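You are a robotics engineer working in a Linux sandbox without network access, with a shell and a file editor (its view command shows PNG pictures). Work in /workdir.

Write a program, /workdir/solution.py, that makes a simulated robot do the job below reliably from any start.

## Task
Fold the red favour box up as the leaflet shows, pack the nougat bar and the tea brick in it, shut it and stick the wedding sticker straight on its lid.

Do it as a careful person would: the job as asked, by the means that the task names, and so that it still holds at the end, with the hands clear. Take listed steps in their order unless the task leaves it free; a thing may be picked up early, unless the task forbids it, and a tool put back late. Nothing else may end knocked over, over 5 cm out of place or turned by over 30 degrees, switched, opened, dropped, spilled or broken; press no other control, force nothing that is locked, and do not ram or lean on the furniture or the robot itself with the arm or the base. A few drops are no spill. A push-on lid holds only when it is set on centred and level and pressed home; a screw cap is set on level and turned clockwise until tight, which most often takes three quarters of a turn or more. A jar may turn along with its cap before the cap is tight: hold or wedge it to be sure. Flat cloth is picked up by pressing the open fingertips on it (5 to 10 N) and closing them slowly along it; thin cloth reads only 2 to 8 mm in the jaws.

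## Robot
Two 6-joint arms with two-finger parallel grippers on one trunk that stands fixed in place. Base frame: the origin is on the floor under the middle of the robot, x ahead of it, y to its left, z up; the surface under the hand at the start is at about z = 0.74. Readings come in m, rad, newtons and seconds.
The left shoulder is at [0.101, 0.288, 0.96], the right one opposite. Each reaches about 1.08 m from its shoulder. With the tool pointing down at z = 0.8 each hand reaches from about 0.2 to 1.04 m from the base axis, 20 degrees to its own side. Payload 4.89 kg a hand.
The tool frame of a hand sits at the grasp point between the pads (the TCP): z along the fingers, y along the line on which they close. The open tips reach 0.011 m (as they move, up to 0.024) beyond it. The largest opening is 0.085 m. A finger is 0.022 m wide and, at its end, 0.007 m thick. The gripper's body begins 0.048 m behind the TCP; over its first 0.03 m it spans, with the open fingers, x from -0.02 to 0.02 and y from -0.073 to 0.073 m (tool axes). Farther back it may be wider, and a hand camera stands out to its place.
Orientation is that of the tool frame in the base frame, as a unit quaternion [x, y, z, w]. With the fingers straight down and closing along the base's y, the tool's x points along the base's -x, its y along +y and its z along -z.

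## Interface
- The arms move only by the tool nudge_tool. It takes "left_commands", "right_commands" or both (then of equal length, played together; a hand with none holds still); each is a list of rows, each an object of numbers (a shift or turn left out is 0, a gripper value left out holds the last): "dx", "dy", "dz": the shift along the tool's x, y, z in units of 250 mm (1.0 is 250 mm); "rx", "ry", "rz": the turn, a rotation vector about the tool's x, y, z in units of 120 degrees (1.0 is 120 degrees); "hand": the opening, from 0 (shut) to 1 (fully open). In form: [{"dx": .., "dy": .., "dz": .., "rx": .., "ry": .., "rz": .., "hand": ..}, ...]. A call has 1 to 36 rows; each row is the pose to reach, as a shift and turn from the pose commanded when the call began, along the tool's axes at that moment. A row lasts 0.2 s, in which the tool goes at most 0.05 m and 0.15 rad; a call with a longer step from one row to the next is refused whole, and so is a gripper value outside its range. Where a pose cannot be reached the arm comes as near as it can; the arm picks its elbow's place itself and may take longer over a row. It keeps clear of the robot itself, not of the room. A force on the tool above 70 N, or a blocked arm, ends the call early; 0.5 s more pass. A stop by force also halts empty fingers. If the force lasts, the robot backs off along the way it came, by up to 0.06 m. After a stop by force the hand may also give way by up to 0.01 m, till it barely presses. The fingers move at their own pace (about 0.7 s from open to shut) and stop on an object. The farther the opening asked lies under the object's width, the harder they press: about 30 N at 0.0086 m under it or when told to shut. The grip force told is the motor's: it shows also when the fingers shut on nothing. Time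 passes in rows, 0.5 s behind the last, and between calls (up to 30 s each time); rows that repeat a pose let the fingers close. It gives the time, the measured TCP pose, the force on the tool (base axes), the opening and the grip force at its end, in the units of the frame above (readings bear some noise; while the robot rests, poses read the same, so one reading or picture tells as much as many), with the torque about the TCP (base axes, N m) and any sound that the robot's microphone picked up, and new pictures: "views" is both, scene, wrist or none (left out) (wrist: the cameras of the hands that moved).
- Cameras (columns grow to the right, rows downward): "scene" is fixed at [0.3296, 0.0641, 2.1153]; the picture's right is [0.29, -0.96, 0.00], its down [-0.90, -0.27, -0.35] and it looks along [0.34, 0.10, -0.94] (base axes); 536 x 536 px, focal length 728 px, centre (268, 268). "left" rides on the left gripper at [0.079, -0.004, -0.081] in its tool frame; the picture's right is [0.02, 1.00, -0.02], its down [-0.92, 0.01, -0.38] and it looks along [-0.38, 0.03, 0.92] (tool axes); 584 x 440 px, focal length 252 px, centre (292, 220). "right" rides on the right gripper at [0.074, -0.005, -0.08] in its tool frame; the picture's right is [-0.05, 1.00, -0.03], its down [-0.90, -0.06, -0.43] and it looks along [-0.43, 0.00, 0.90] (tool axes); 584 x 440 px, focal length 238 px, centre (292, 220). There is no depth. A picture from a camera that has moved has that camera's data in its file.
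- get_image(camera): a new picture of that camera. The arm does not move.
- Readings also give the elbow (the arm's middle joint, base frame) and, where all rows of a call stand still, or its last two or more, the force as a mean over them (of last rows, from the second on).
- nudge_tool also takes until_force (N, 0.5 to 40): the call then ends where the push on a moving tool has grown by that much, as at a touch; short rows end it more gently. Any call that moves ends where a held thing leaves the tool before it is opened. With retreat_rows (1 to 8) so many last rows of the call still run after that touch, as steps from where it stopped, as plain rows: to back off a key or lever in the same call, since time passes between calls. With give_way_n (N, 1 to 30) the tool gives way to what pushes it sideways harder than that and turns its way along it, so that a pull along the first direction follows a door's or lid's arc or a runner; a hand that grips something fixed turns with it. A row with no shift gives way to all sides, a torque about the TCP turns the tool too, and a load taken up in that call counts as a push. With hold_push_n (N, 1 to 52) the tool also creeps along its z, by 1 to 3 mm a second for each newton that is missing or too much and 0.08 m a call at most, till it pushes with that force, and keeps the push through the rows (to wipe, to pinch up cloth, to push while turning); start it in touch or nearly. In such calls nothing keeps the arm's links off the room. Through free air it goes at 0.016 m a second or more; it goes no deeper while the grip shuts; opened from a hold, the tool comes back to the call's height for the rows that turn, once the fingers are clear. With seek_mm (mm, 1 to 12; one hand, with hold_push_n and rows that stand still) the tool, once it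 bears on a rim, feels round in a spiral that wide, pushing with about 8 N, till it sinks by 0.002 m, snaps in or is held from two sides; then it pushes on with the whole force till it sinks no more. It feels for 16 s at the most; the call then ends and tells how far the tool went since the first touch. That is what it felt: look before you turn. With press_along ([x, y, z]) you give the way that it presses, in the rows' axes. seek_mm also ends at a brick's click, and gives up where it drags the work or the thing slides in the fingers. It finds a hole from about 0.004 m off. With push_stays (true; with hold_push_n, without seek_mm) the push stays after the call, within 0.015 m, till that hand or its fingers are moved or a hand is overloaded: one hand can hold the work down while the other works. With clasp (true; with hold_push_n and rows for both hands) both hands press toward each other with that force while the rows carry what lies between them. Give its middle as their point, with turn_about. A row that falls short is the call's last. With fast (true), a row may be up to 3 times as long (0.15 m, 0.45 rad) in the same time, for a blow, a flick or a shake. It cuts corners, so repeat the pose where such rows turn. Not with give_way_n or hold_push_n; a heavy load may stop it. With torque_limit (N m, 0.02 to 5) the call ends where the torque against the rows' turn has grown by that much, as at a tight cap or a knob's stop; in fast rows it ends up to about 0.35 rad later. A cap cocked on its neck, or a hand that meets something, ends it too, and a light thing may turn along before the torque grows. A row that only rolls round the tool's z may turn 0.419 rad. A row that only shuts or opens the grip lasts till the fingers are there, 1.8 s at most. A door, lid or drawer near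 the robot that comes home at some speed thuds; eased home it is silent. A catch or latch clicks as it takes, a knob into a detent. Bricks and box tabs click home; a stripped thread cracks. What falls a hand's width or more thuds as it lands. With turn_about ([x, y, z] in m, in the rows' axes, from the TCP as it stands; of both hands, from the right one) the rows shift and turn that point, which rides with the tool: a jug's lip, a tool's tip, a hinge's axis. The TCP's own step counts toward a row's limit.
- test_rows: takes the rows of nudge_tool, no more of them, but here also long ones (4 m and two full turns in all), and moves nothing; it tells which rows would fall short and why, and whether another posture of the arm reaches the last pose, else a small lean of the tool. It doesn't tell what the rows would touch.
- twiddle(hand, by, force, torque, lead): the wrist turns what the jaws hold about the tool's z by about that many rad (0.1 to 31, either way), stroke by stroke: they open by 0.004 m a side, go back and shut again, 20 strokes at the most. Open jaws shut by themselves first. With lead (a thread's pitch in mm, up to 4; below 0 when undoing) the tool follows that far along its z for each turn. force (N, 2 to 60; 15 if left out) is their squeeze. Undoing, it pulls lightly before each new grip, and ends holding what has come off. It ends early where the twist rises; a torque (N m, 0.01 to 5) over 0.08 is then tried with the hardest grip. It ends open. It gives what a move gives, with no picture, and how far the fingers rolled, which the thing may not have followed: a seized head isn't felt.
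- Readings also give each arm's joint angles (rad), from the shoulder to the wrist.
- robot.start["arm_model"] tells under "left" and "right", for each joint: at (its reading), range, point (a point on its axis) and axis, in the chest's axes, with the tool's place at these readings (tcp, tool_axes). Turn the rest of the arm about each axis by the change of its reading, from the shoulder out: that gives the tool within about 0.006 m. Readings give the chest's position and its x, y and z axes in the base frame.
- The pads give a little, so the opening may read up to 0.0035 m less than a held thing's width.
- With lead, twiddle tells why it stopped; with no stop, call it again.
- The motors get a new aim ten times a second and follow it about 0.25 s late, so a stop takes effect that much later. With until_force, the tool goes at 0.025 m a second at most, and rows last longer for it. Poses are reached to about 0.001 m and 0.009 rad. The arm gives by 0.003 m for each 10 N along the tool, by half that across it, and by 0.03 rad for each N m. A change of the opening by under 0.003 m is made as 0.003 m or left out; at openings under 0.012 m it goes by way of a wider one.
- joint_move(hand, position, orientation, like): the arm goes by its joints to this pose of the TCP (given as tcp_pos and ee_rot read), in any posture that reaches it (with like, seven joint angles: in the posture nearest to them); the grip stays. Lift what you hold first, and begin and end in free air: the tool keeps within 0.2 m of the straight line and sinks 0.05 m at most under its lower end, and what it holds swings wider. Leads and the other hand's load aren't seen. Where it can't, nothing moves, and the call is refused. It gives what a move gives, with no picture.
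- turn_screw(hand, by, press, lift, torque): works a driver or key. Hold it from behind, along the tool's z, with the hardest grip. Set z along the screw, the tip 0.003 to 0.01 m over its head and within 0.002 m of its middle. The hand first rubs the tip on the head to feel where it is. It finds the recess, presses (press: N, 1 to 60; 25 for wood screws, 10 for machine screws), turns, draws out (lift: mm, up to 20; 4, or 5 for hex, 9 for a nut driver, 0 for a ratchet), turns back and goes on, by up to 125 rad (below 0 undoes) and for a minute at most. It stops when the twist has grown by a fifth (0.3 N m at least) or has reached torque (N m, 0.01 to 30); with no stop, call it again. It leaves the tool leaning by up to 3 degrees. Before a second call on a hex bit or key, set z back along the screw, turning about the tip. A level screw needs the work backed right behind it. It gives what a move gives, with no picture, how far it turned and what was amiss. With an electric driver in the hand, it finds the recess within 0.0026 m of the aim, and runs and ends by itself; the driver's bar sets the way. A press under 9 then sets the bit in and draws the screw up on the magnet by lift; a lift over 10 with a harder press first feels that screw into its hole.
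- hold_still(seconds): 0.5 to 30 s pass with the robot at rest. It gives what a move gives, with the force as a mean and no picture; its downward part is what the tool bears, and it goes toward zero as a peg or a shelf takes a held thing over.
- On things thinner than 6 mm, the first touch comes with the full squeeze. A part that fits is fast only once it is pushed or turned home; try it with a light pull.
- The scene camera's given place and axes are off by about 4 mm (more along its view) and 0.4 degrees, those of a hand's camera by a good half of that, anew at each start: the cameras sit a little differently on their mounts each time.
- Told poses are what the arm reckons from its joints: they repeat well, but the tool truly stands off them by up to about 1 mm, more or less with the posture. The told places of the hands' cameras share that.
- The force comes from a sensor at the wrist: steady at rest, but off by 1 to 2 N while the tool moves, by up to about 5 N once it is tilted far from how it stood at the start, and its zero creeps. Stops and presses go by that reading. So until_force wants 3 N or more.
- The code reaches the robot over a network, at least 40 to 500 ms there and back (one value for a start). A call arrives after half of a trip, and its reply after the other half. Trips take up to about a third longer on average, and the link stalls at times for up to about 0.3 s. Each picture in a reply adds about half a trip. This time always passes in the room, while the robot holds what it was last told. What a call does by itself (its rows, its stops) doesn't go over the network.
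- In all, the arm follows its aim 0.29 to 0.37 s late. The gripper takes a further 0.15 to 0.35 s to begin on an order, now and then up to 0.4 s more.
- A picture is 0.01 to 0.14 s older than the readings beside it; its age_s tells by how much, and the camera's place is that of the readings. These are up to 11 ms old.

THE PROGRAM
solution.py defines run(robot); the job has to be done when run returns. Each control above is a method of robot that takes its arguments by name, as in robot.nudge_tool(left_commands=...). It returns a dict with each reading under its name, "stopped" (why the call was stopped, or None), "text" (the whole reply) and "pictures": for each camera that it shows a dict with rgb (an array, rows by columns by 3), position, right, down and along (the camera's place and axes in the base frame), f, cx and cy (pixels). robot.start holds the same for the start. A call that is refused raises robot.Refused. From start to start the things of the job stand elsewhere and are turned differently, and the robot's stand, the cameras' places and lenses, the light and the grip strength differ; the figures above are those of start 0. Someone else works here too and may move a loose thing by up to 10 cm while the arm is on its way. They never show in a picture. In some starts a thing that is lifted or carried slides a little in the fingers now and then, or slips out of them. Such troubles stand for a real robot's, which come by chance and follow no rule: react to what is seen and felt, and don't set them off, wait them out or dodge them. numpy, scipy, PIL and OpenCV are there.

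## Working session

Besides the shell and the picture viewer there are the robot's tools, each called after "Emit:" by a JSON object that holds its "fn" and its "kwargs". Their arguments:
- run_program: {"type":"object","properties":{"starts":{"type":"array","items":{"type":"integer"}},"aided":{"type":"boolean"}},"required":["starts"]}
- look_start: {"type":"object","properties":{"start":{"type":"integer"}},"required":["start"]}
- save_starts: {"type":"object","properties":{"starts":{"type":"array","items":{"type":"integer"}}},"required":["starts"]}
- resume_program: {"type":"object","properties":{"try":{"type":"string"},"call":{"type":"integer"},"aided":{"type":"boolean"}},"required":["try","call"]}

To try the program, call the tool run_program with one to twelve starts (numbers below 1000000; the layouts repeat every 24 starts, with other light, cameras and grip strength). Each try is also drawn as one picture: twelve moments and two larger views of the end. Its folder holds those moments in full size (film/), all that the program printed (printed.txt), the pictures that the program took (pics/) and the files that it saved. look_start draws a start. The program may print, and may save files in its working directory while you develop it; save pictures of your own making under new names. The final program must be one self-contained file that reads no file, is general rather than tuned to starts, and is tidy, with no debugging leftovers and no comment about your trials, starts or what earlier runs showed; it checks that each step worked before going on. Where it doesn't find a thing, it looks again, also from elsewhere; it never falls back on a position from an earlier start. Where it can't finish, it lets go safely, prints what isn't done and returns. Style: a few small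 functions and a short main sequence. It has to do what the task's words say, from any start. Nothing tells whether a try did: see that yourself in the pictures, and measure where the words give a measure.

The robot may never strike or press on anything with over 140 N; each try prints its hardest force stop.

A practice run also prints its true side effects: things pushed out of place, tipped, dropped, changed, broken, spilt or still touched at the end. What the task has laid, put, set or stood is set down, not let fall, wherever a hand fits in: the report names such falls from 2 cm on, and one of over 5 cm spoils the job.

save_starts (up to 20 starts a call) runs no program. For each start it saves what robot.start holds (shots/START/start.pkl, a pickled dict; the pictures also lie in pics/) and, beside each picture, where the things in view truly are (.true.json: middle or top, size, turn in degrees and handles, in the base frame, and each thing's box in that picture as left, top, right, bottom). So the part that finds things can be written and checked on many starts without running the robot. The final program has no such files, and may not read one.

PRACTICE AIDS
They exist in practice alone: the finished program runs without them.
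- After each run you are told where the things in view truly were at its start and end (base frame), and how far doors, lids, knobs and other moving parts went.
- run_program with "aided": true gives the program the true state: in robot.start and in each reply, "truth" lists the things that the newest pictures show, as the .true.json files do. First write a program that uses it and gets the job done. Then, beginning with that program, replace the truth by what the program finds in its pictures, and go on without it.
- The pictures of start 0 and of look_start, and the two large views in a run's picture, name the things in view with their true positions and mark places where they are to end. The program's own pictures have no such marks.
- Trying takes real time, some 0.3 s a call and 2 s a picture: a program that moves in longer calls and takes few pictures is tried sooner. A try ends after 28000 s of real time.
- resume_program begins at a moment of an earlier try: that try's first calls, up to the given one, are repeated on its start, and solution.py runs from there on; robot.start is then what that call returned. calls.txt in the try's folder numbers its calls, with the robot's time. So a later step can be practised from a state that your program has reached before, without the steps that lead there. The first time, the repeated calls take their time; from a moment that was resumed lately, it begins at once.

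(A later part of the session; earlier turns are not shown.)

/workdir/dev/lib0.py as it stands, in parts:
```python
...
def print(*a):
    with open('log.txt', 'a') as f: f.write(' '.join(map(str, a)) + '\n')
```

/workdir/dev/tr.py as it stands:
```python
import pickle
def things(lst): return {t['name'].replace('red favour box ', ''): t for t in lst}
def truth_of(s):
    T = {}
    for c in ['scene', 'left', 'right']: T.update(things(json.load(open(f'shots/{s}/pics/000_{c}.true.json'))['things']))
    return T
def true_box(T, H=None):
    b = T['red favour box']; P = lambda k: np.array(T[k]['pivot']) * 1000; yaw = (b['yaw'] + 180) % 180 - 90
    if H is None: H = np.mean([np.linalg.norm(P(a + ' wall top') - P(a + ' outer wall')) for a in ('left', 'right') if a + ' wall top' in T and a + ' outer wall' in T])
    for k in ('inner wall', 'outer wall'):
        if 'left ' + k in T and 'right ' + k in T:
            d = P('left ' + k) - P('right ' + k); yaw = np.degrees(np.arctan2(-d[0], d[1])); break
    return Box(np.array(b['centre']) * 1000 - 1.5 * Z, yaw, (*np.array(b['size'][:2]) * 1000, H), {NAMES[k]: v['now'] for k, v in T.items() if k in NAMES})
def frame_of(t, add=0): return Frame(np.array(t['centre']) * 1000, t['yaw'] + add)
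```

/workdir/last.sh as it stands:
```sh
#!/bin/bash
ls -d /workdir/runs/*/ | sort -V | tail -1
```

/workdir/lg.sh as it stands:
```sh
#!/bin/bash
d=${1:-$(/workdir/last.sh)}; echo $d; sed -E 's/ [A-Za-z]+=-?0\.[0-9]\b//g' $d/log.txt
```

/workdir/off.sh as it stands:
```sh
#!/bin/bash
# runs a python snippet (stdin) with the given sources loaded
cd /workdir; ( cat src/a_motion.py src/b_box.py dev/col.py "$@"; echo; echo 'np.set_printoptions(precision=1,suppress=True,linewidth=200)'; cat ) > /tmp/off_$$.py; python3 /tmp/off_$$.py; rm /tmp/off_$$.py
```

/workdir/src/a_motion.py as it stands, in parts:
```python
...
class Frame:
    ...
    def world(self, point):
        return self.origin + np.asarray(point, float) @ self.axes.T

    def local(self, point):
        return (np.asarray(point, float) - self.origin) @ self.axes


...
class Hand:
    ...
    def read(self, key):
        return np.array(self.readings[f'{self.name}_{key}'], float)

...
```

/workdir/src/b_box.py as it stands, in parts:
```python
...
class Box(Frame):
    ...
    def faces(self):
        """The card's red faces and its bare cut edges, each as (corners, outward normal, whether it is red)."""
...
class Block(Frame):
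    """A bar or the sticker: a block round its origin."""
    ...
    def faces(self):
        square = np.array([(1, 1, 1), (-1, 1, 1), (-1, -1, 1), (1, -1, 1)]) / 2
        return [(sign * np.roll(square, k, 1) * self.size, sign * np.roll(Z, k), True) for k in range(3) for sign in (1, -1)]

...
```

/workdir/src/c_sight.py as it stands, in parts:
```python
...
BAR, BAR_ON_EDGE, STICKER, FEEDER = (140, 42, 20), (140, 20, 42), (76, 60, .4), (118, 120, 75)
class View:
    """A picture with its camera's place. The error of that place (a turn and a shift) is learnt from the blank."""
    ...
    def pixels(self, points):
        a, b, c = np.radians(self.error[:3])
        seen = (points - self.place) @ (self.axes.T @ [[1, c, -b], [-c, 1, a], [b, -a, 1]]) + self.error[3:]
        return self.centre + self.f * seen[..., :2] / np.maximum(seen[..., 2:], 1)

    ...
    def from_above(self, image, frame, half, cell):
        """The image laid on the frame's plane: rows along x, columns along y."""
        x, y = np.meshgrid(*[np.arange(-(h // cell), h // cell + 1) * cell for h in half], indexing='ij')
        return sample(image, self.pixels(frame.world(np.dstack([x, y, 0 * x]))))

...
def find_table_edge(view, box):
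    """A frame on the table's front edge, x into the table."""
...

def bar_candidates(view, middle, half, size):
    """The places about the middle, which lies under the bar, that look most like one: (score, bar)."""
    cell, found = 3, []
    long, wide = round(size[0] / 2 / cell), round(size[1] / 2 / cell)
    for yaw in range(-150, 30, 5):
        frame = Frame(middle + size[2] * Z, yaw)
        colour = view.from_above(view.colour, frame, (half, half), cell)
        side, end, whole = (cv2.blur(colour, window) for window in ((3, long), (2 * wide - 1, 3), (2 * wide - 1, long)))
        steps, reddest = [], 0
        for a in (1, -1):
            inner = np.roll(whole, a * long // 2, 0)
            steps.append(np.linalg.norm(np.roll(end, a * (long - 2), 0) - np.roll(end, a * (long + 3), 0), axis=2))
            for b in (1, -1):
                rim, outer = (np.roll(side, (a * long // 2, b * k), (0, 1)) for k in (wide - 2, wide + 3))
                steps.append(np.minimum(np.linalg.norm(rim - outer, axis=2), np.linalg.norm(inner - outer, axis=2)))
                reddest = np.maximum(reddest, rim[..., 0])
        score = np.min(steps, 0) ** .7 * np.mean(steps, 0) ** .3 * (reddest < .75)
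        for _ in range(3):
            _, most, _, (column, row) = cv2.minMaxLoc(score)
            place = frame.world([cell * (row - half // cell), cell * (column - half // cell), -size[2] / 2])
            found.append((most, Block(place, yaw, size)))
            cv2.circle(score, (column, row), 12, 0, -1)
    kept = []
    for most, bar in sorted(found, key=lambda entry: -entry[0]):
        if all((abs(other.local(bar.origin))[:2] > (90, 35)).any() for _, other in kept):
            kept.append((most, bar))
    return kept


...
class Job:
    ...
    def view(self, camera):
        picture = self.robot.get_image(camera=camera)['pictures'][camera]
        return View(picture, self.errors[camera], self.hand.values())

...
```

Emit:
{"fn": "resume_program", "kwargs": {"try": "044_start8", "call": 210, "aided": true}}

```text
start 8: the program ran to its end; ended at 802 s after 151 calls; force stops 0; side effects: fav box right side is still touched; fav box right roll is still touched; picture: runs/047_start8/film.png
truly, at the start (base frame, m): red favour box middle [0.718, 0.135, 0.746], turned -86.0 degrees; nougat bar middle [0.739, 0.453, 0.754], turned 14.0 degrees; red favour box inside top [0.722, 0.135, 0.747], turned -86.0 degrees; tea brick middle [0.821, 0.351, 0.754], turned -33.0 degrees; wedding sticker middle [0.871, -0.253, 0.818], turned -87.0 degrees; red favour box right inner wall middle [0.733, -0.061, 0.746], turned to 0.0 degrees (shut 90.0, open 0.0); red favour box right wall top middle [0.73, -0.025, 0.746], turned to 0.0 degrees (shut 90.0, open 0.0); red favour box right front ear middle [0.641, 0.019, 0.746], turned to -0.0 degrees (shut 90.0, open 0.0); red favour box right outer wall middle [0.728, 0.012, 0.746], turned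 to -0.0 degrees (shut 90.0, open 0.0); red favour box left inner wall middle [0.704, 0.331, 0.746], turned to 0.0 degrees (shut 90.0, open 0.0); red favour box left wall top middle [0.706, 0.294, 0.746], turned to 0.0 degrees (shut 90.0, open 0.0); red favour box left front ear middle [0.624, 0.238, 0.746], turned to -0.0 degrees (shut 90.0, open 0.0); red favour box right back ear middle [0.813, 0.032, 0.746], turned to 0.0 degrees (shut 90.0, open 0.0); red favour box left outer wall middle [0.709, 0.258, 0.746], turned to -0.0 degrees (shut 90.0, open 0.0); label feeder middle [0.916, -0.251, 0.782], turned -87.0 degrees; red favour box front wall middle [0.631, 0.128, 0.746], turned to 0.0 degrees (shut 90.0, open 0.0)
truly, at the end (base frame, m): red favour box middle [0.695, 0.059, 0.746], turned -81.0 degrees; nougat bar middle [0.739, 0.453, 0.754], turned 14.0 degrees; red favour box inside top [0.699, 0.06, 0.747], turned -81.0 degrees; tea brick middle [0.821, 0.351, 0.754], turned -33.0 degrees; wedding sticker middle [0.871, -0.253, 0.818], turned -87.0 degrees; red favour box right wall top middle [0.708, -0.025, 0.813], turned to 93.8 degrees (shut 90.0, open 0.0); red favour box right outer wall middle [0.709, -0.029, 0.779], turned to 90.4 degrees (shut 90.0, open 0.0); red favour box right inner wall middle [0.707, -0.022, 0.779], turned to 85.6 degrees (shut 90.0, open 0.0); red favour box right lid wing middle [0.761, -0.007, 0.871], turned to 96.0 degrees (shut 90.0, open 0.0); red favour box front wall middle [0.641, 0.051, 0.779], turned to 89.4 degrees (shut 90.0, open 0.0); red favour box back wall middle [0.748, 0.068, 0.779], turned to 90.0 degrees (shut 90.0, open 0.0); red favour box lid middle [0.771, 0.071, 0.86], turned to -26.3 degrees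 (shut 90.0, open 0.0); red favour box tuck flap middle [0.776, 0.072, 0.931], turned to 62.4 degrees (shut 90.0, open 0.0); red favour box left lid wing middle [0.737, 0.144, 0.871], turned to 93.5 degrees (shut 90.0, open 0.0); red favour box left wall top middle [0.682, 0.145, 0.813], turned to 81.1 degrees (shut 90.0, open 0.0); red favour box left inner wall middle [0.682, 0.141, 0.781], turned to 98.2 degrees (shut 90.0, open 0.0)
truly, parts that move: red favour box right inner wall turns from 90 (shut) to 0 (open) degrees: 0 at the start, 0 to 109.2 on the way, 85.6 at the end; red favour box right wall top turns from 90 (shut) to 0 (open) degrees: 0 at the start, -2.7 to 98.1 on the way, 93.8 at the end; red favour box right front ear turns from 90 (shut) to 0 (open) degrees: -0 at the start, -0 to 112.2 on the way, 90 at the end; red favour box right outer wall turns from 90 (shut) to 0 (open) degrees: -0 at the start, -4.4 to 90.4 on the way, 90.4 at the end; red favour box left inner wall turns from 90 (shut) to 0 (open) degrees: 0 at the start, 0 to 115.3 on the way, 98.2 at the end; red favour box left wall top turns from 90 (shut) to 0 (open) degrees: 0 at the start, 0 to 88 on the way, 81.1 at the end; red favour box left front ear turns from 90 (shut) to 0 (open) degrees: -0 at the start, -0 to 106.7 on the way, 89.5 at the end; red favour box right back ear turns from 90 (shut) to 0 (open) degrees: 0 at the start, 0 to 90 on the way, 89.5 at the end
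```

```bash
cd /workdir && ./lg.sh
```

```text
/workdir/runs/047_start8/
 #214 rest -6,164,71 f1,-1,1 g0 F=80 Lbe=84 Lfe=79 Li=36 Lo=51 Lt=46 Rbe=88 Rfe=63
 #220 shut 3,87,23 f2,-5,-1 g11 box 1,0,6/0/1 B=81 Lfe=90 Li=115 Lo=90 Lt=65 Ri=2 Ro=-2
 #223 leant 28,86,37 f3,-7,-0 g12 box 1,0,10/0/2 Ri=4 Ro=-4 Rt=2
 #226 palm 28,87,24 f4,-3,14 g11 Lt=67 Ri=0 Ro=-0 Rt=-0
 #229 palm 28,86,22 f4,-4,29 g11 Lt=72
  #230 press_tabs_home:1023 heard: click, click
 #232 palm 28,86,21 f1,-3,46 g10 B=83 F=83 Lt=85
 #236 open 27,86,21 f4,-1,2 g24 B=88 F=88 Lt=88
#241 main Lo=90(90) F=88 B=89  
#253 fold_side | Lbe=90 Li=92
#271 raise_outer_wall Ri=37(38)  
#283 fold_side mv -2,-2/0 err -0.3,-2.4/-0.3 Ro=41 Ri=18(34)!! | Li=98 Lt=81 Rfe=82
 #289 pressed -5,-79,70 f-7,-1,35 g0 box 0,2,1/0/0 Rfe=112 Ri=8 Ro=90 Rt=93
 #297 shut 3,-86,22 f-0,6,-3 g11 Rfe=90 Ri=109 Rt=71
 #300 leant 28,-86,38 f-2,6,-3 g11 Ri=104 Rt=76
  #301 press_tabs_home:1023 heard: click, click
 #303 palm 28,-86,23 f-1,6,9 g11 box 2,1,1/1/0 Ri=99 Rt=81
 #306 palm 28,-86,21 f-3,6,29 g10 box 2,1,1/1/0 Ri=88 Rt=92
 #309 palm 28,-86,20 f-3,5,45 g10 box 2,1,1/1/0 
 #313 open 27,-87,21 f0,0,1 g24 box 2,1,1/0/0 
#318 fold_side mv 2,2/0 err -0.1,1.7/-0.2 Ro=89(90) F=89(89) B=90(89)  
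 #324 held 29,-43,105 f-2,0,1 g0 box -2,-2,1/-1/0 Rw=162
#330 fold_wing mv -1,-7/-1 err 0.1,1.8/-0.1 Rw=96(96)  
 #345 held 29,44,106 f2,-1,1 g0 Lw=159
#350 fold_wing err 0.9,-2.1/0.0 Lw=92(94)  
#359 fold_tuck_flap err 0.2,-1.7/0.2 lid=-25 tuck=60  
#360 bars tea err [ 245.3 -515.8   -0.4] 18.0
EXC Trouble('the left hand cannot reach') ['pack:1203', 'pick_bar:1163', 'within_reach:133']
```

```bash
cd /workdir && grep hold_rim runs/047_start8/trace.txt; ./off.sh src/c_sight.py dev/tr.py <<'E'
F=None
for f in sorted(glob.glob('runs/047_start8/*.pkl')):
    p=pickle.load(open(f,'rb'))
    if int(f.split('/')[-1][:4])<271: continue
    b=p['after']['box']; F=F or Frame(b['origin'],b['yaw']); T=p['T']
    print(f.split('/')[-1],*[F.local(p['hands'][s][0]) for s in(1,-1)],F.local(np.array(T['red favour box']['centre'])*1000) if 'red favour box' in T else '', [T[k]['now'] for k in ('left wall top','right wall top') if k in T])
def views_of(p,key='after'):
    out=[]
    for c in p['pics']:
        c=dict(c,rgb=cv2.imdecode(c['png'],1)); v=View(c,p[key]['errors'][c['camera']]); v.hidden=cv2.imdecode(c['hidden'],0); v.rgb=c['rgb']; out.append(v)
    return out
ims=[]
for f in ('runs/044_start8/0020_bars.pkl','runs/047_start8/0360_bars.pkl'):
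    p=pickle.load(open(f,'rb')); v=views_of(p)[0]; edge=Frame(**p['after']['edge'])
    im=cv2.resize(v.rgb[...,::-1],None,fx=2,fy=2,interpolation=cv2.INTER_CUBIC)
    for sc,bar in bar_candidates(v,edge.world([250,200,0]),540,BAR)[:6]:
        q=np.int32(v.pixels(bar.world(bar.faces()[0][0]))*2); cv2.polylines(im,[q],True,(0,255,255),1); cv2.putText(im,'%.2f'%sc,tuple(q.max(0).tolist()),0,.5,(255,0,0),1)
    ims.append(im[100:800,:900])
cv2.imwrite('v/a.png',np.hstack(ims))
E
```

```text
#278 hold_rim:702 l:-14,98,78.9 f-0,-0,0 g43.9 
#279 hold_rim:703 l:-14,98,66.7 f-0,-0,0 g43.9 T
#280 hold_rim:704 l:-13,96,64.8 f-6,5,44 g49.6 
#337 hold_rim:702 r:-14,-97,78.9 f-1,0,0 g44.4 
#338 hold_rim:703 r:-14,-98,66.8 f-1,-0,1 g44.4 T
#339 hold_rim:704 r:-13,-95,65.1 f-8,-5,44 g48.8 
0271_look.pkl [-18.9  17.1   3.9] [  -0.1 -205.4   81.9] [-0.2  0.2  2.4] [87.8, -0.5]
0283_look.pkl [-12.7  95.7  64.8] [  -0.6 -120.8  156.9] [-1.2  0.4  2.4] [81.1, 1.3]
0289_rep.pkl [-12.8  95.6  64.8] [ -5.8 -81.3  69.5] [-1.2  0.4  2.4] [81.1, 93.4]
0297_rep.pkl [-12.   94.9  64.5] [  1.5 -88.2  22. ] [-0.4 -0.8  2.4] [81.1, 71.0]
0300_rep.pkl [-11.8  94.8  64.3] [ 26.9 -87.8  38.2] [-0.4 -0.8  2.4] [81.1, 75.8]
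0303_rep.pkl [-11.7  94.6  64.2] [ 27.2 -88.   22.6] [ 0.6 -0.9  2.4] [81.1, 81.0]
0306_rep.pkl [-11.8  94.7  64.2] [ 27.  -87.7  20.6] [ 0.6 -0.9  2.4] [81.1, 92.5]
0309_rep.pkl [-12.   94.6  64. ] [ 26.5 -87.9  19.8] [ 0.6 -0.9  2.4] [81.1, 94.8]
0313_rep.pkl [-11.6  94.3  64. ] [ 26.4 -88.6  21. ] [ 0.6 -0.9  2.4] [81.1, 93.8]
0318_look.pkl [-11.6  94.3  64. ] [ -21.1 -137.6  125.5] [ 0.5 -1.9  2.4] [81.1, 93.8]
0324_rep.pkl [-11.8  95.4  61.9] [ 29.8 -43.4 105.1] [-1.7 -2.6  2.4] [81.1, 93.8]
0330_look.pkl [-13.9  92.3  30.5] [ -19.  -135.9  125.3] [-0.6 -8.8  2.4] [81.1, 93.8]
0336_look.pkl [-19.3 128.3 125.1] [ -19.2 -135.9  125.4] [-0.6 -8.8  2.4] [81.1, 93.8]
0345_rep.pkl [ 28.8  36.2 105.8] [ -14.4 -102.2   64.9] [-1.4 -7.7  2.4] [81.1, 93.8]
0350_look.pkl [-19.8 128.4 125. ] [ -14.3 -102.2   64.9] [-1.4 -7.7  2.4] [81.1, 93.8]
0359_look.pkl [-21.6 125.5 124.9] [ -14.2 -102.    64.8] [-0.4 -7.8  2.4] [81.1, 93.8]
0360_bars.pkl [-21.6 125.5 124.9] [ -14.2 -102.    64.8] [-0.4 -7.8  2.4] [81.1, 93.8]
```

View /workdir/v/a.png

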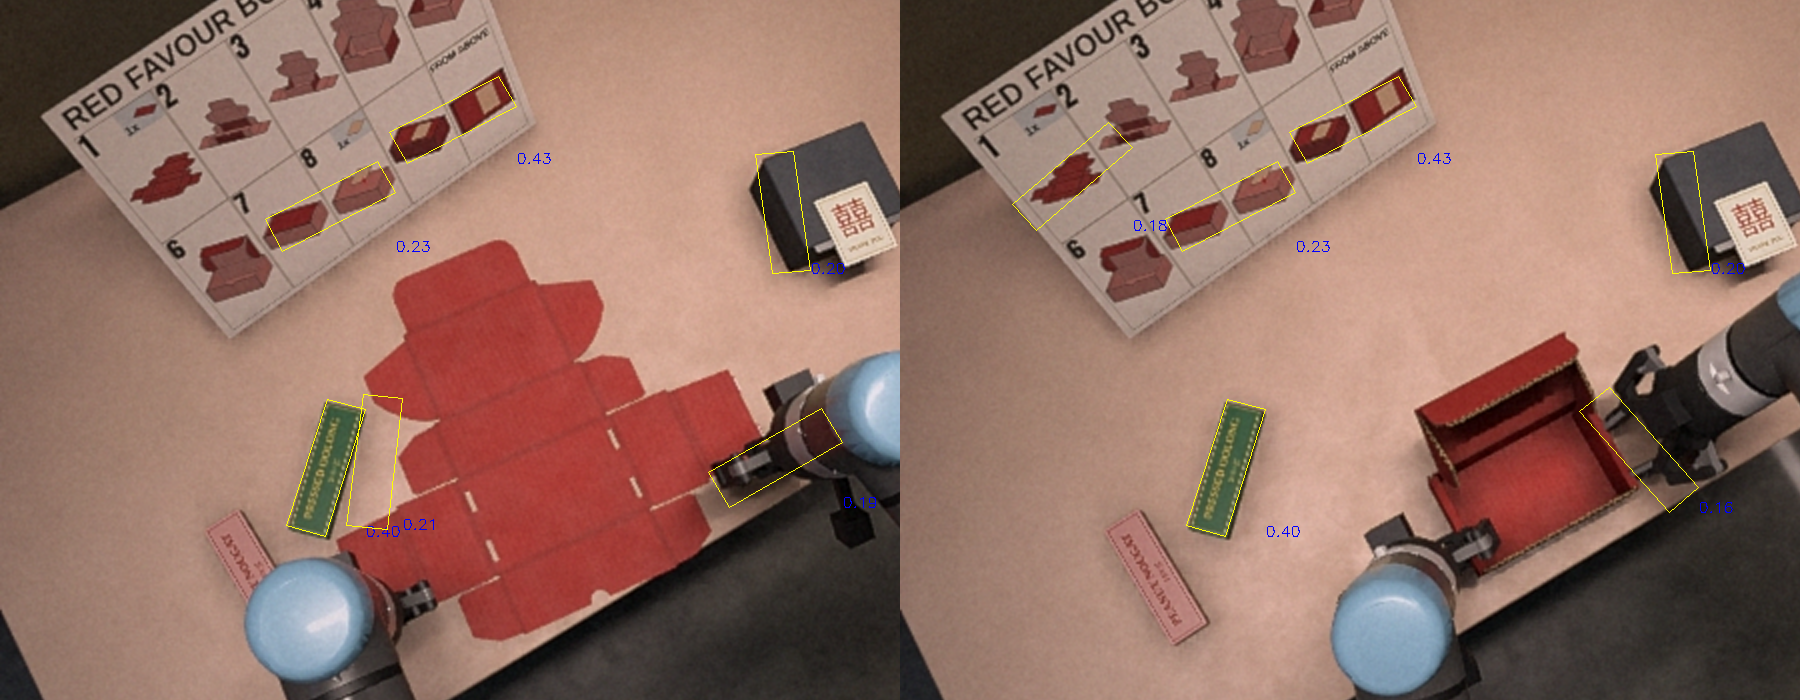

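```bash
cd /workdir && cat >> dev/tr.py <<'E'
def views_of(p,key='after'):
    out=[]
    for c in p['pics']:
        c=dict(c,rgb=cv2.imdecode(c['png'],1)); v=View(c,p[key]['errors'][c['camera']]); v.hidden=cv2.imdecode(c['hidden'],0); v.rgb=c['rgb']; out.append(v)
    return out
def shot(s):
    st=pickle.load(open(f'shots/{s}/start.pkl','rb')); v=View(st['pictures']['scene'],np.zeros(6)); v.rgb=st['pictures']['scene']['rgb']; return v,truth_of(s),st
E
./off.sh src/c_sight.py dev/tr.py <<'E'
np.set_printoptions(precision=2)
tiles=[]
for s in range(40):
    v,T,_=shot(s); B=true_box(T,63); edge=find_table_edge(v,B)
    tab=np.median(v.from_above(v.colour,Frame(edge.world([220,250,0]),edge.yaw),(200,350),6).reshape(-1,3),0)
    o=[]
    for k in('nougat bar','tea brick'):
        if k not in T: o.append('-'); tiles.append(np.zeros((51,101,3),np.uint8)); continue
        f=frame_of(T[k]); f.origin[2]+=10
        c=np.median(v.from_above(v.colour,f,(60,15),3).reshape(-1,3),0)
        o+= [(c-tab)*[1,1,4], edge.local(f.origin)[:2].round(), round(T[k]['size'][2]*1000)]
        tiles.append(v.from_above(v.rgb,f,(100,50),2).transpose(1,0,2))
    print(s,tab*[1,1,4],*o)
im=np.vstack([np.hstack(tiles[i:i+8]) for i in range(0,80,8)])
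cv2.imwrite('v/a.png',cv2.resize(im[...,::-1],None,fx=1.6,fy=1.6))
E
```

```text
0 [ 0.08 -0.25  4.91] [0.2  0.19 0.06] [381. 307.] 20 [-0.15 -0.05 -0.19] [133. 313.] 20
1 [ 0.05 -0.26  4.93] [0.25 0.19 0.03] [341. 315.] 20 [-0.43 -0.26 -0.24] [ 93. 340.] 20
2 [ 0.15 -0.37  5.06] [0.18 0.32 0.08] [246. 301.] 20 [-0.45 -0.12 -0.19] [386. 319.] 20
3 [ 0.2  -0.15  4.79] [ 0.19  0.2  -0.28] [184. 329.] 20 [-0.47 -0.45 -0.3 ] [329. 273.] 20
4 [ 0.19 -0.21  4.99] [0.07 0.18 0.2 ] [276. 265.] 20 [-0.33 -0.24 -0.09] [218. 367.] 20
5 [ 0.2  -0.38  4.69] [0.27 0.44 0.2 ] [304. 327.] 20 [-0.19 -0.18 -0.34] [ 86. 390.] 20
6 [ 0.19 -0.39  4.87] [0.21 0.4  0.27] [318. 248.] 20 [-0.28 -0.08 -0.14] [328. 132.] 20
7 [ 0.06 -0.33  5.2 ] [0.21 0.29 0.03] [ 86. 316.] 20 [-0.43 -0.21 -0.35] [246. 321.] 20
8 [ 0.23 -0.1   4.82] [0.13 0.05 0.04] [208. 310.] 20 [-0.43 -0.26 -0.19] [271. 195.] 20
9 [ 0.18 -0.16  4.59] [0.18 0.12 0.16] [363. 259.] 20 [-0.31 -0.12 -0.08] [ 82. 389.] 20
10 [ 0.2  -0.14  4.99] [0.25 0.11 0.04] [354. 243.] 20 [-0.07 -0.22 -0.32] [194. 334.] 20
11 [ 0.17 -0.38  5.14] [ 0.23  0.44 -0.06] [239. 417.] 20 [-0.42 -0.2  -0.35] [351. 214.] 20
12 [ 0.06 -0.44  4.84] [0.24 0.44 0.15] [350. 363.] 20 [-0.37 -0.12 -0.12] [122. 361.] 20
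13 [ 0.18 -0.23  5.04] [0.08 0.31 0.26] [289. 269.] 20 [-0.49 -0.31 -0.01] [241. 437.] 20
14 [ 0.15 -0.3   4.9 ] [0.2  0.28 0.23] [322. 307.] 20 [-0.39 -0.2  -0.07] [153. 398.] 20
15 [-0.03 -0.19  4.93] [0.18 0.2  0.31] [258. 227.] 20 [-0.35 -0.33 -0.25] [135. 296.] 20
16 [ 0.1  -0.25  5.25] [0.19 0.29 0.02] [181. 376.] 20 [-0.41 -0.23 -0.35] [309. 292.] 20
17 [ 0.09 -0.33  5.02] [0.32 0.2  0.13] [117. 348.] 20 [-0.31 -0.23 -0.37] [318. 317.] 20
18 [ 0.06 -0.27  4.99] [0.17 0.2  0.25] [246. 174.] 20 [-0.42 -0.25 -0.23] [397. 141.] 20
19 [ 0.09 -0.33  4.89] [0.18 0.13 0.28] [186. 326.] 20 [-0.28 -0.2  -0.3 ] [356. 278.] 20
20 [ 0.23 -0.42  4.88] [0.18 0.39 0.1 ] [247. 295.] 20 [-0.46 -0.15 -0.34] [406. 232.] 20
21 [ 0.22 -0.3   5.11] [ 0.12  0.29 -0.  ] [398. 276.] 20 [-0.25  0.14  0.29] [142. 328.] 20
22 [ 0.16 -0.28  4.82] [0.24 0.21 0.1 ] [317. 202.] 20 [-0.42 -0.44 -0.35] [393. 309.] 20
23 [ 0.05 -0.33  5.1 ] [ 0.19  0.24 -0.05] [337. 223.] 20 [-0.35 -0.07 -0.49] [155. 340.] 20
24 [ 0.23 -0.29  4.72] [0.12 0.25 0.33] [373. 307.] 20 [-0.36 -0.16 -0.03] [125. 313.] 20
25 [ 0.18 -0.33  4.66] [0.18 0.16 0.19] [330. 311.] 20 [-0.2   0.03  0.19] [ 83. 341.] 20
26 [ 0.23 -0.27  4.84] [0.1  0.26 0.19] [238. 300.] 20 [-0.42 -0.21 -0.1 ] [378. 319.] 20
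27 [ 0.08 -0.27  4.72] [0.23 0.26 0.26] [197. 331.] 20 [-0.29 -0.23 -0.03] [343. 280.] 20
28 [ 0.24 -0.12  5.01] [-0.04  0.11  0.33] [284. 265.] 20 [-0.39 -0.21  0.12] [226. 367.] 20
29 [ 0.21 -0.13  5.18] [0.13 0.22 0.03] [299. 329.] 20 [-0.35 -0.33 -0.28] [ 79. 388.] 20
30 [ 0.24 -0.24  4.65] [0.15 0.31 0.41] [318. 248.] 20 [-0.59 -0.18  0.05] [328. 132.] 20
31 [ 0.1  -0.2   4.86] [0.3  0.32 0.12] [188. 310.] 20 [-0.26 -0.29 -0.28] [341. 260.] 20
32 [ 0.14 -0.19  4.98] [0.2  0.23 0.  ] [209. 308.] 20 [-0.31 -0.29 -0.19] [270. 192.] 20
33 [ 0.14 -0.23  5.05] [0.29 0.31 0.01] [379. 259.] 20 [-0.14  0.15  0.47] [ 98. 389.] 20
34 [ 0.2  -0.48  5.07] [0.13 0.37 0.15] [341. 251.] 20 [-0.48 -0.04 -0.12] [178. 337.] 20
35 [ 0.01 -0.43  5.05] [ 0.33  0.31 -0.12] [232. 419.] 20 [-0.27 -0.15 -0.4 ] [347. 218.] 20
36 [ 0.22 -0.07  5.  ] [ 0.27  0.23 -0.01] [346. 363.] 20 [-0.25 -0.21 -0.17] [118. 361.] 20
37 [ 0.22 -0.28  5.22] [0.05 0.16 0.08] [276. 271.] 20 [-0.38 -0.19 -0.34] [225. 439.] 20
38 [ 0.32 -0.2   4.91] [0.17 0.18 0.05] [335. 304.] 20 [-0.41 -0.43 -0.42] [168. 398.] 20
39 [ 0.17 -0.14  4.88] [0.13 0.18 0.17] [246. 228.] 20 [-0.27 -0.26 -0.2 ] [122. 296.] 20
```

View /workdir/v/a.png

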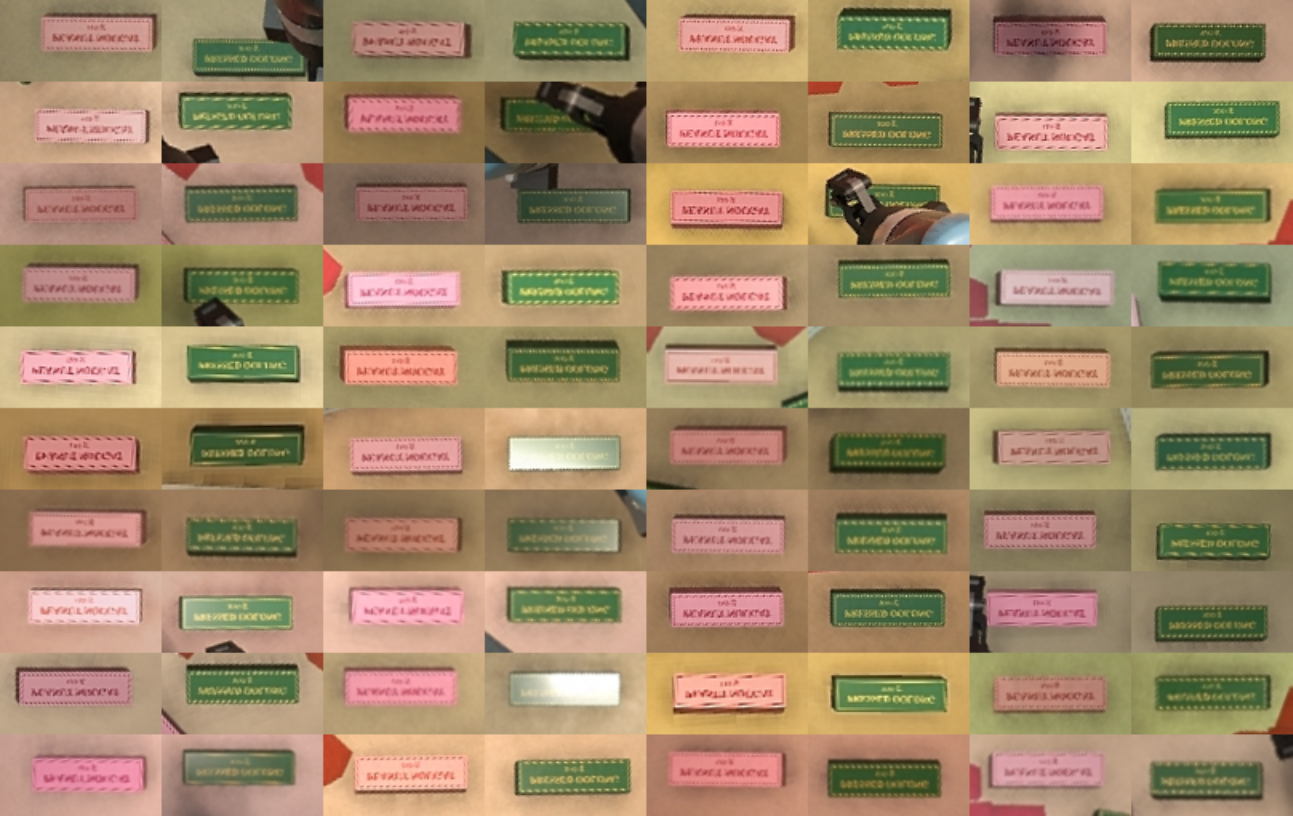

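```bash
cd /workdir && python3 - <<'E'
p='src/c_sight.py'; s=open(p).read()
a=s.index("def bar_candidates"); b=s.index("    kept = []\n")
s=s[:a]+'''def bare_table(colour):
    """Marks the large smooth patches in a picture taken from above."""
    relief = cv2.morphologyEx(cv2.GaussianBlur(colour, (0, 0), 1), cv2.MORPH_GRADIENT, np.ones((3, 3)))
    _, labels, stats, _ = cv2.connectedComponentsWithStats(np.uint8(np.linalg.norm(relief, axis=2) < THR), connectivity=4)
    return np.float32((stats[:, cv2.CC_STAT_AREA] > 1000)[labels] & (labels > 0))
THR=.06

def bar_likeness(colour, long, wide):
    """How much each cell looks like the middle of a bar that lies along the columns, with bare table round it."""
    bare = bare_table(colour)
    covered, near, far = (cv2.boxFilter(bare, -1, (2 * (wide + k) + 1, 2 * (long + k) + 1), normalize=False) for k in (-1, 5, 8))
    free = (far - near) / (12 * (long + wide + 14))
    colour = np.dstack([colour, .15 * cv2.dilate(bare, np.ones((3, 3)))])
    side, end, whole = (cv2.blur(colour, window) for window in ((3, long), (2 * wide - 1, 3), (2 * wide - 1, long)))
    steps, fits = [], covered < .4 * long * wide
    for a in (1, -1):
        inner = np.roll(whole, a * long // 2, 0)
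        fits &= (inner[..., 0] < .7) & (inner[..., 2] > 1)
        steps.append(np.linalg.norm(np.roll(end, a * (long - 2), 0) - np.roll(end, a * (long + 3), 0), axis=2))
        for b in (1, -1):
            rim, outer = (np.roll(side, (a * long // 2, b * k), (0, 1)) for k in (wide - 2, wide + 3))
            steps.append(np.minimum(np.linalg.norm(rim - outer, axis=2), np.linalg.norm(inner - outer, axis=2)))
    return np.sqrt(np.min(steps, 0) * np.mean(steps, 0)) * fits * free ** 2


def bar_candidates(view, middle, half, size):
    """The places about the middle, which lies under the bar, that look most like one: (score, bar)."""
    cell, found = 3, []
    for yaw in range(-150, 30, 5):
        frame = Frame(middle + size[2] * Z, yaw)
        score = bar_likeness(view.from_above(view.colour, frame, (half, half), cell), *[round(k / 2 / cell) for k in size[:2]])
        for _ in range(3):
            _, most, _, (column, row) = cv2.minMaxLoc(score)
            place = frame.world([cell * (row - half // cell), cell * (column - half // cell), -size[2] / 2])
            found.append((most, Block(place, yaw, size)))
            cv2.circle(score, (column, row), 12, 0, -1)
'''+s[b:]
open(p,'w').write(s)
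E
cat > dev/tb.py <<'E'
cases=[]
for s in range(40):
    v,T,_=shot(s); B=true_box(T,63); cases.append((s,v,T,find_table_edge(v,B)))
for f in sorted(glob.glob('runs/*/*_bars.pkl'))[:30]:
    p=pickle.load(open(f,'rb'))
    if p['allT']: cases.append((f[5:8]+f[-13:-9],views_of(p)[0],p['allT'],Frame(**p['after']['edge'])))
out=[]
for s,v,T,edge in cases:
    r={'n':0,'t':0,'x':0}; w=None
    for sc,bar in bar_candidates(v,edge.world([250,200,0]),540,BAR):
        k=[k[0] for k in('nougat bar','tea brick') if k in T and np.linalg.norm(frame_of(T[k]).origin-bar.origin)<32] or ['x']
        if sc>r[k[0]]:
            r[k[0]]=sc
            if k==['x']: w=edge.local(bar.origin)[:2].round()
    out.append(f"{s}: {r['n']*100:.0f} {r['t']*100:.0f} x{r['x']*100:.0f}"+(f"@{w}" if r['x']>.06 else ''))
print(' | '.join(out))
E
time ./off.sh src/c_sight.py dev/tr.py < dev/tb.py
```

```text
0: 29 16 x40@[529. -54.] | 1: 31 35 x37@[553. -93.] | 2: 37 45 x34@[566. -20.] | 3: 33 56 x24@[555. -34.] | 4: 22 36 x36@[527.  -3.] | 5: 50 7 x27@[559.  19.] | 6: 48 32 x17@[557. -45.] | 7: 26 49 x30@[574.  66.] | 8: 21 14 x30@[ 554. -105.] | 9: 25 23 x27@[539. -29.] | 10: 58 8 x26@[559. -87.] | 11: 48 26 x31@[534. 129.] | 12: 50 24 x36@[571.  12.] | 13: 27 47 x34@[515.  81.] | 14: 33 42 x29@[540. -79.] | 15: 16 41 x28@[559.  18.] | 16: 34 45 x31@[555. -60.] | 17: 37 30 x33@[536.  -9.] | 18: 9 38 x28@[550.  38.] | 19: 25 34 x34@[578.  80.] | 20: 43 34 x34@[547.  29.] | 21: 32 30 x32@[547. -13.] | 22: 30 48 x21@[534.  -3.] | 23: 26 38 x37@[547.  -2.] | 24: 29 36 x29@[535. -37.] | 25: 26 20 x21@[ 550. -144.] | 26: 28 43 x26@[573. -34.] | 27: 37 43 x26@[563.  10.] | 28: 19 30 x32@[535. -10.] | 29: 26 44 x32@[555.  52.] | 30: 40 48 x19@[561.  26.] | 31: 26 47 x21@[ 545. -103.] | 32: 32 14 x36@[ 548. -107.]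 | 33: 42 24 x34@[541. -19.] | 34: 40 42 x25@[567. -88.] | 35: 43 21 x27@[529. 137.] | 36: 36 31 x29@[556.  -7.] | 37: 16 39 x21@[519.  55.] | 38: 24 60 x18@[ 549. -100.] | 39: 13 27 x29@[556.   3.] | 0440020: 3 11 x29@[ 547. -126.] | 0470360: 21 40 x34@[ 547. -120.]
real	1m9.924s
user	1m8.097s
sys	0m4.582s
```

```bash
cd /workdir && python3 - <<'E'
p='src/c_sight.py'; s=open(p).read()
a=s.index("def bare_table"); b=s.index("def bar_likeness")
s=s[:a]+'''def bare_table(colour):
    """Marks the large smooth patches of the table's tint in a picture taken from above."""
    colour = cv2.GaussianBlur(colour, (0, 0), 1)
    smooth = np.linalg.norm(cv2.morphologyEx(colour, cv2.MORPH_GRADIENT, np.ones((3, 3))), axis=2) < .06
    tint = np.median(colour[smooth & (colour[..., 2] >= np.median(colour[smooth, 2]))], axis=0)
    plain = smooth & (np.linalg.norm((colour - tint)[..., :2], axis=2) < .13)
    _, labels, stats, _ = cv2.connectedComponentsWithStats(np.uint8(plain), connectivity=4)
    return np.float32((stats[:, cv2.CC_STAT_AREA] > 150)[labels] & plain)


'''+s[b:]
s=s.replace("    bare = bare_table(colour)\n","    bare = np.maximum(bare_table(colour), cv2.blur(colour[..., 0], (3, 3)) > .7)\n")
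open(p,'w').write(s)
E
time ./off.sh src/c_sight.py dev/tr.py < dev/tb.py
```

```text
0: 29 16 x7@[481. -81.] | 1: 31 35 x8@[531. -14.] | 2: 37 45 x8@[720. 569.] | 3: 32 56 x5 | 4: 22 36 x6@[487. -35.] | 5: 50 7 x8@[ 334. -320.] | 6: 48 32 x8@[ 522. -142.] | 7: 26 49 x6@[ 425. -139.] | 8: 21 32 x6 | 9: 25 23 x6@[531. 256.] | 10: 58 8 x9@[ 386. -278.] | 11: 48 29 x6@[497.  94.] | 12: 50 24 x6 | 13: 30 47 x8@[ 81. 396.] | 14: 33 42 x5 | 15: 16 41 x15@[556.  92.] | 16: 34 45 x7@[512. -87.] | 17: 37 30 x6 | 18: 14 38 x9@[ 237. -354.] | 19: 25 34 x14@[570. 180.] | 20: 43 34 x8@[ 306. -371.] | 21: 32 30 x6 | 22: 30 48 x8@[ 283. -337.] | 23: 26 38 x6 | 24: 29 36 x8@[ 274. -324.] | 25: 26 20 x10@[ 241. -318.] | 26: 28 43 x11@[ 128. -287.] | 27: 37 43 x5 | 28: 19 30 x6 | 29: 26 44 x6@[ 727. -120.] | 30: 40 48 x11@[ 403. -309.] | 31: 26 47 x5 | 32: 32 29 x16@[529. -11.] | 33: 42 24 x6 | 34: 40 42 x9@[ 520. -103.] | 35: 43 23 x5 | 36: 36 31 x6 | 37: 18 39 x7@[483.  50.] | 38: 24 60 x5 | 39: 15 27 x8@[ 388. -362.] | 0440020: 3 27 x7@[ 264. -368.] | 0470360: 21 40 x7@[87. 52.]
real	1m20.530s
user	1m18.275s
sys	0m4.893s
```

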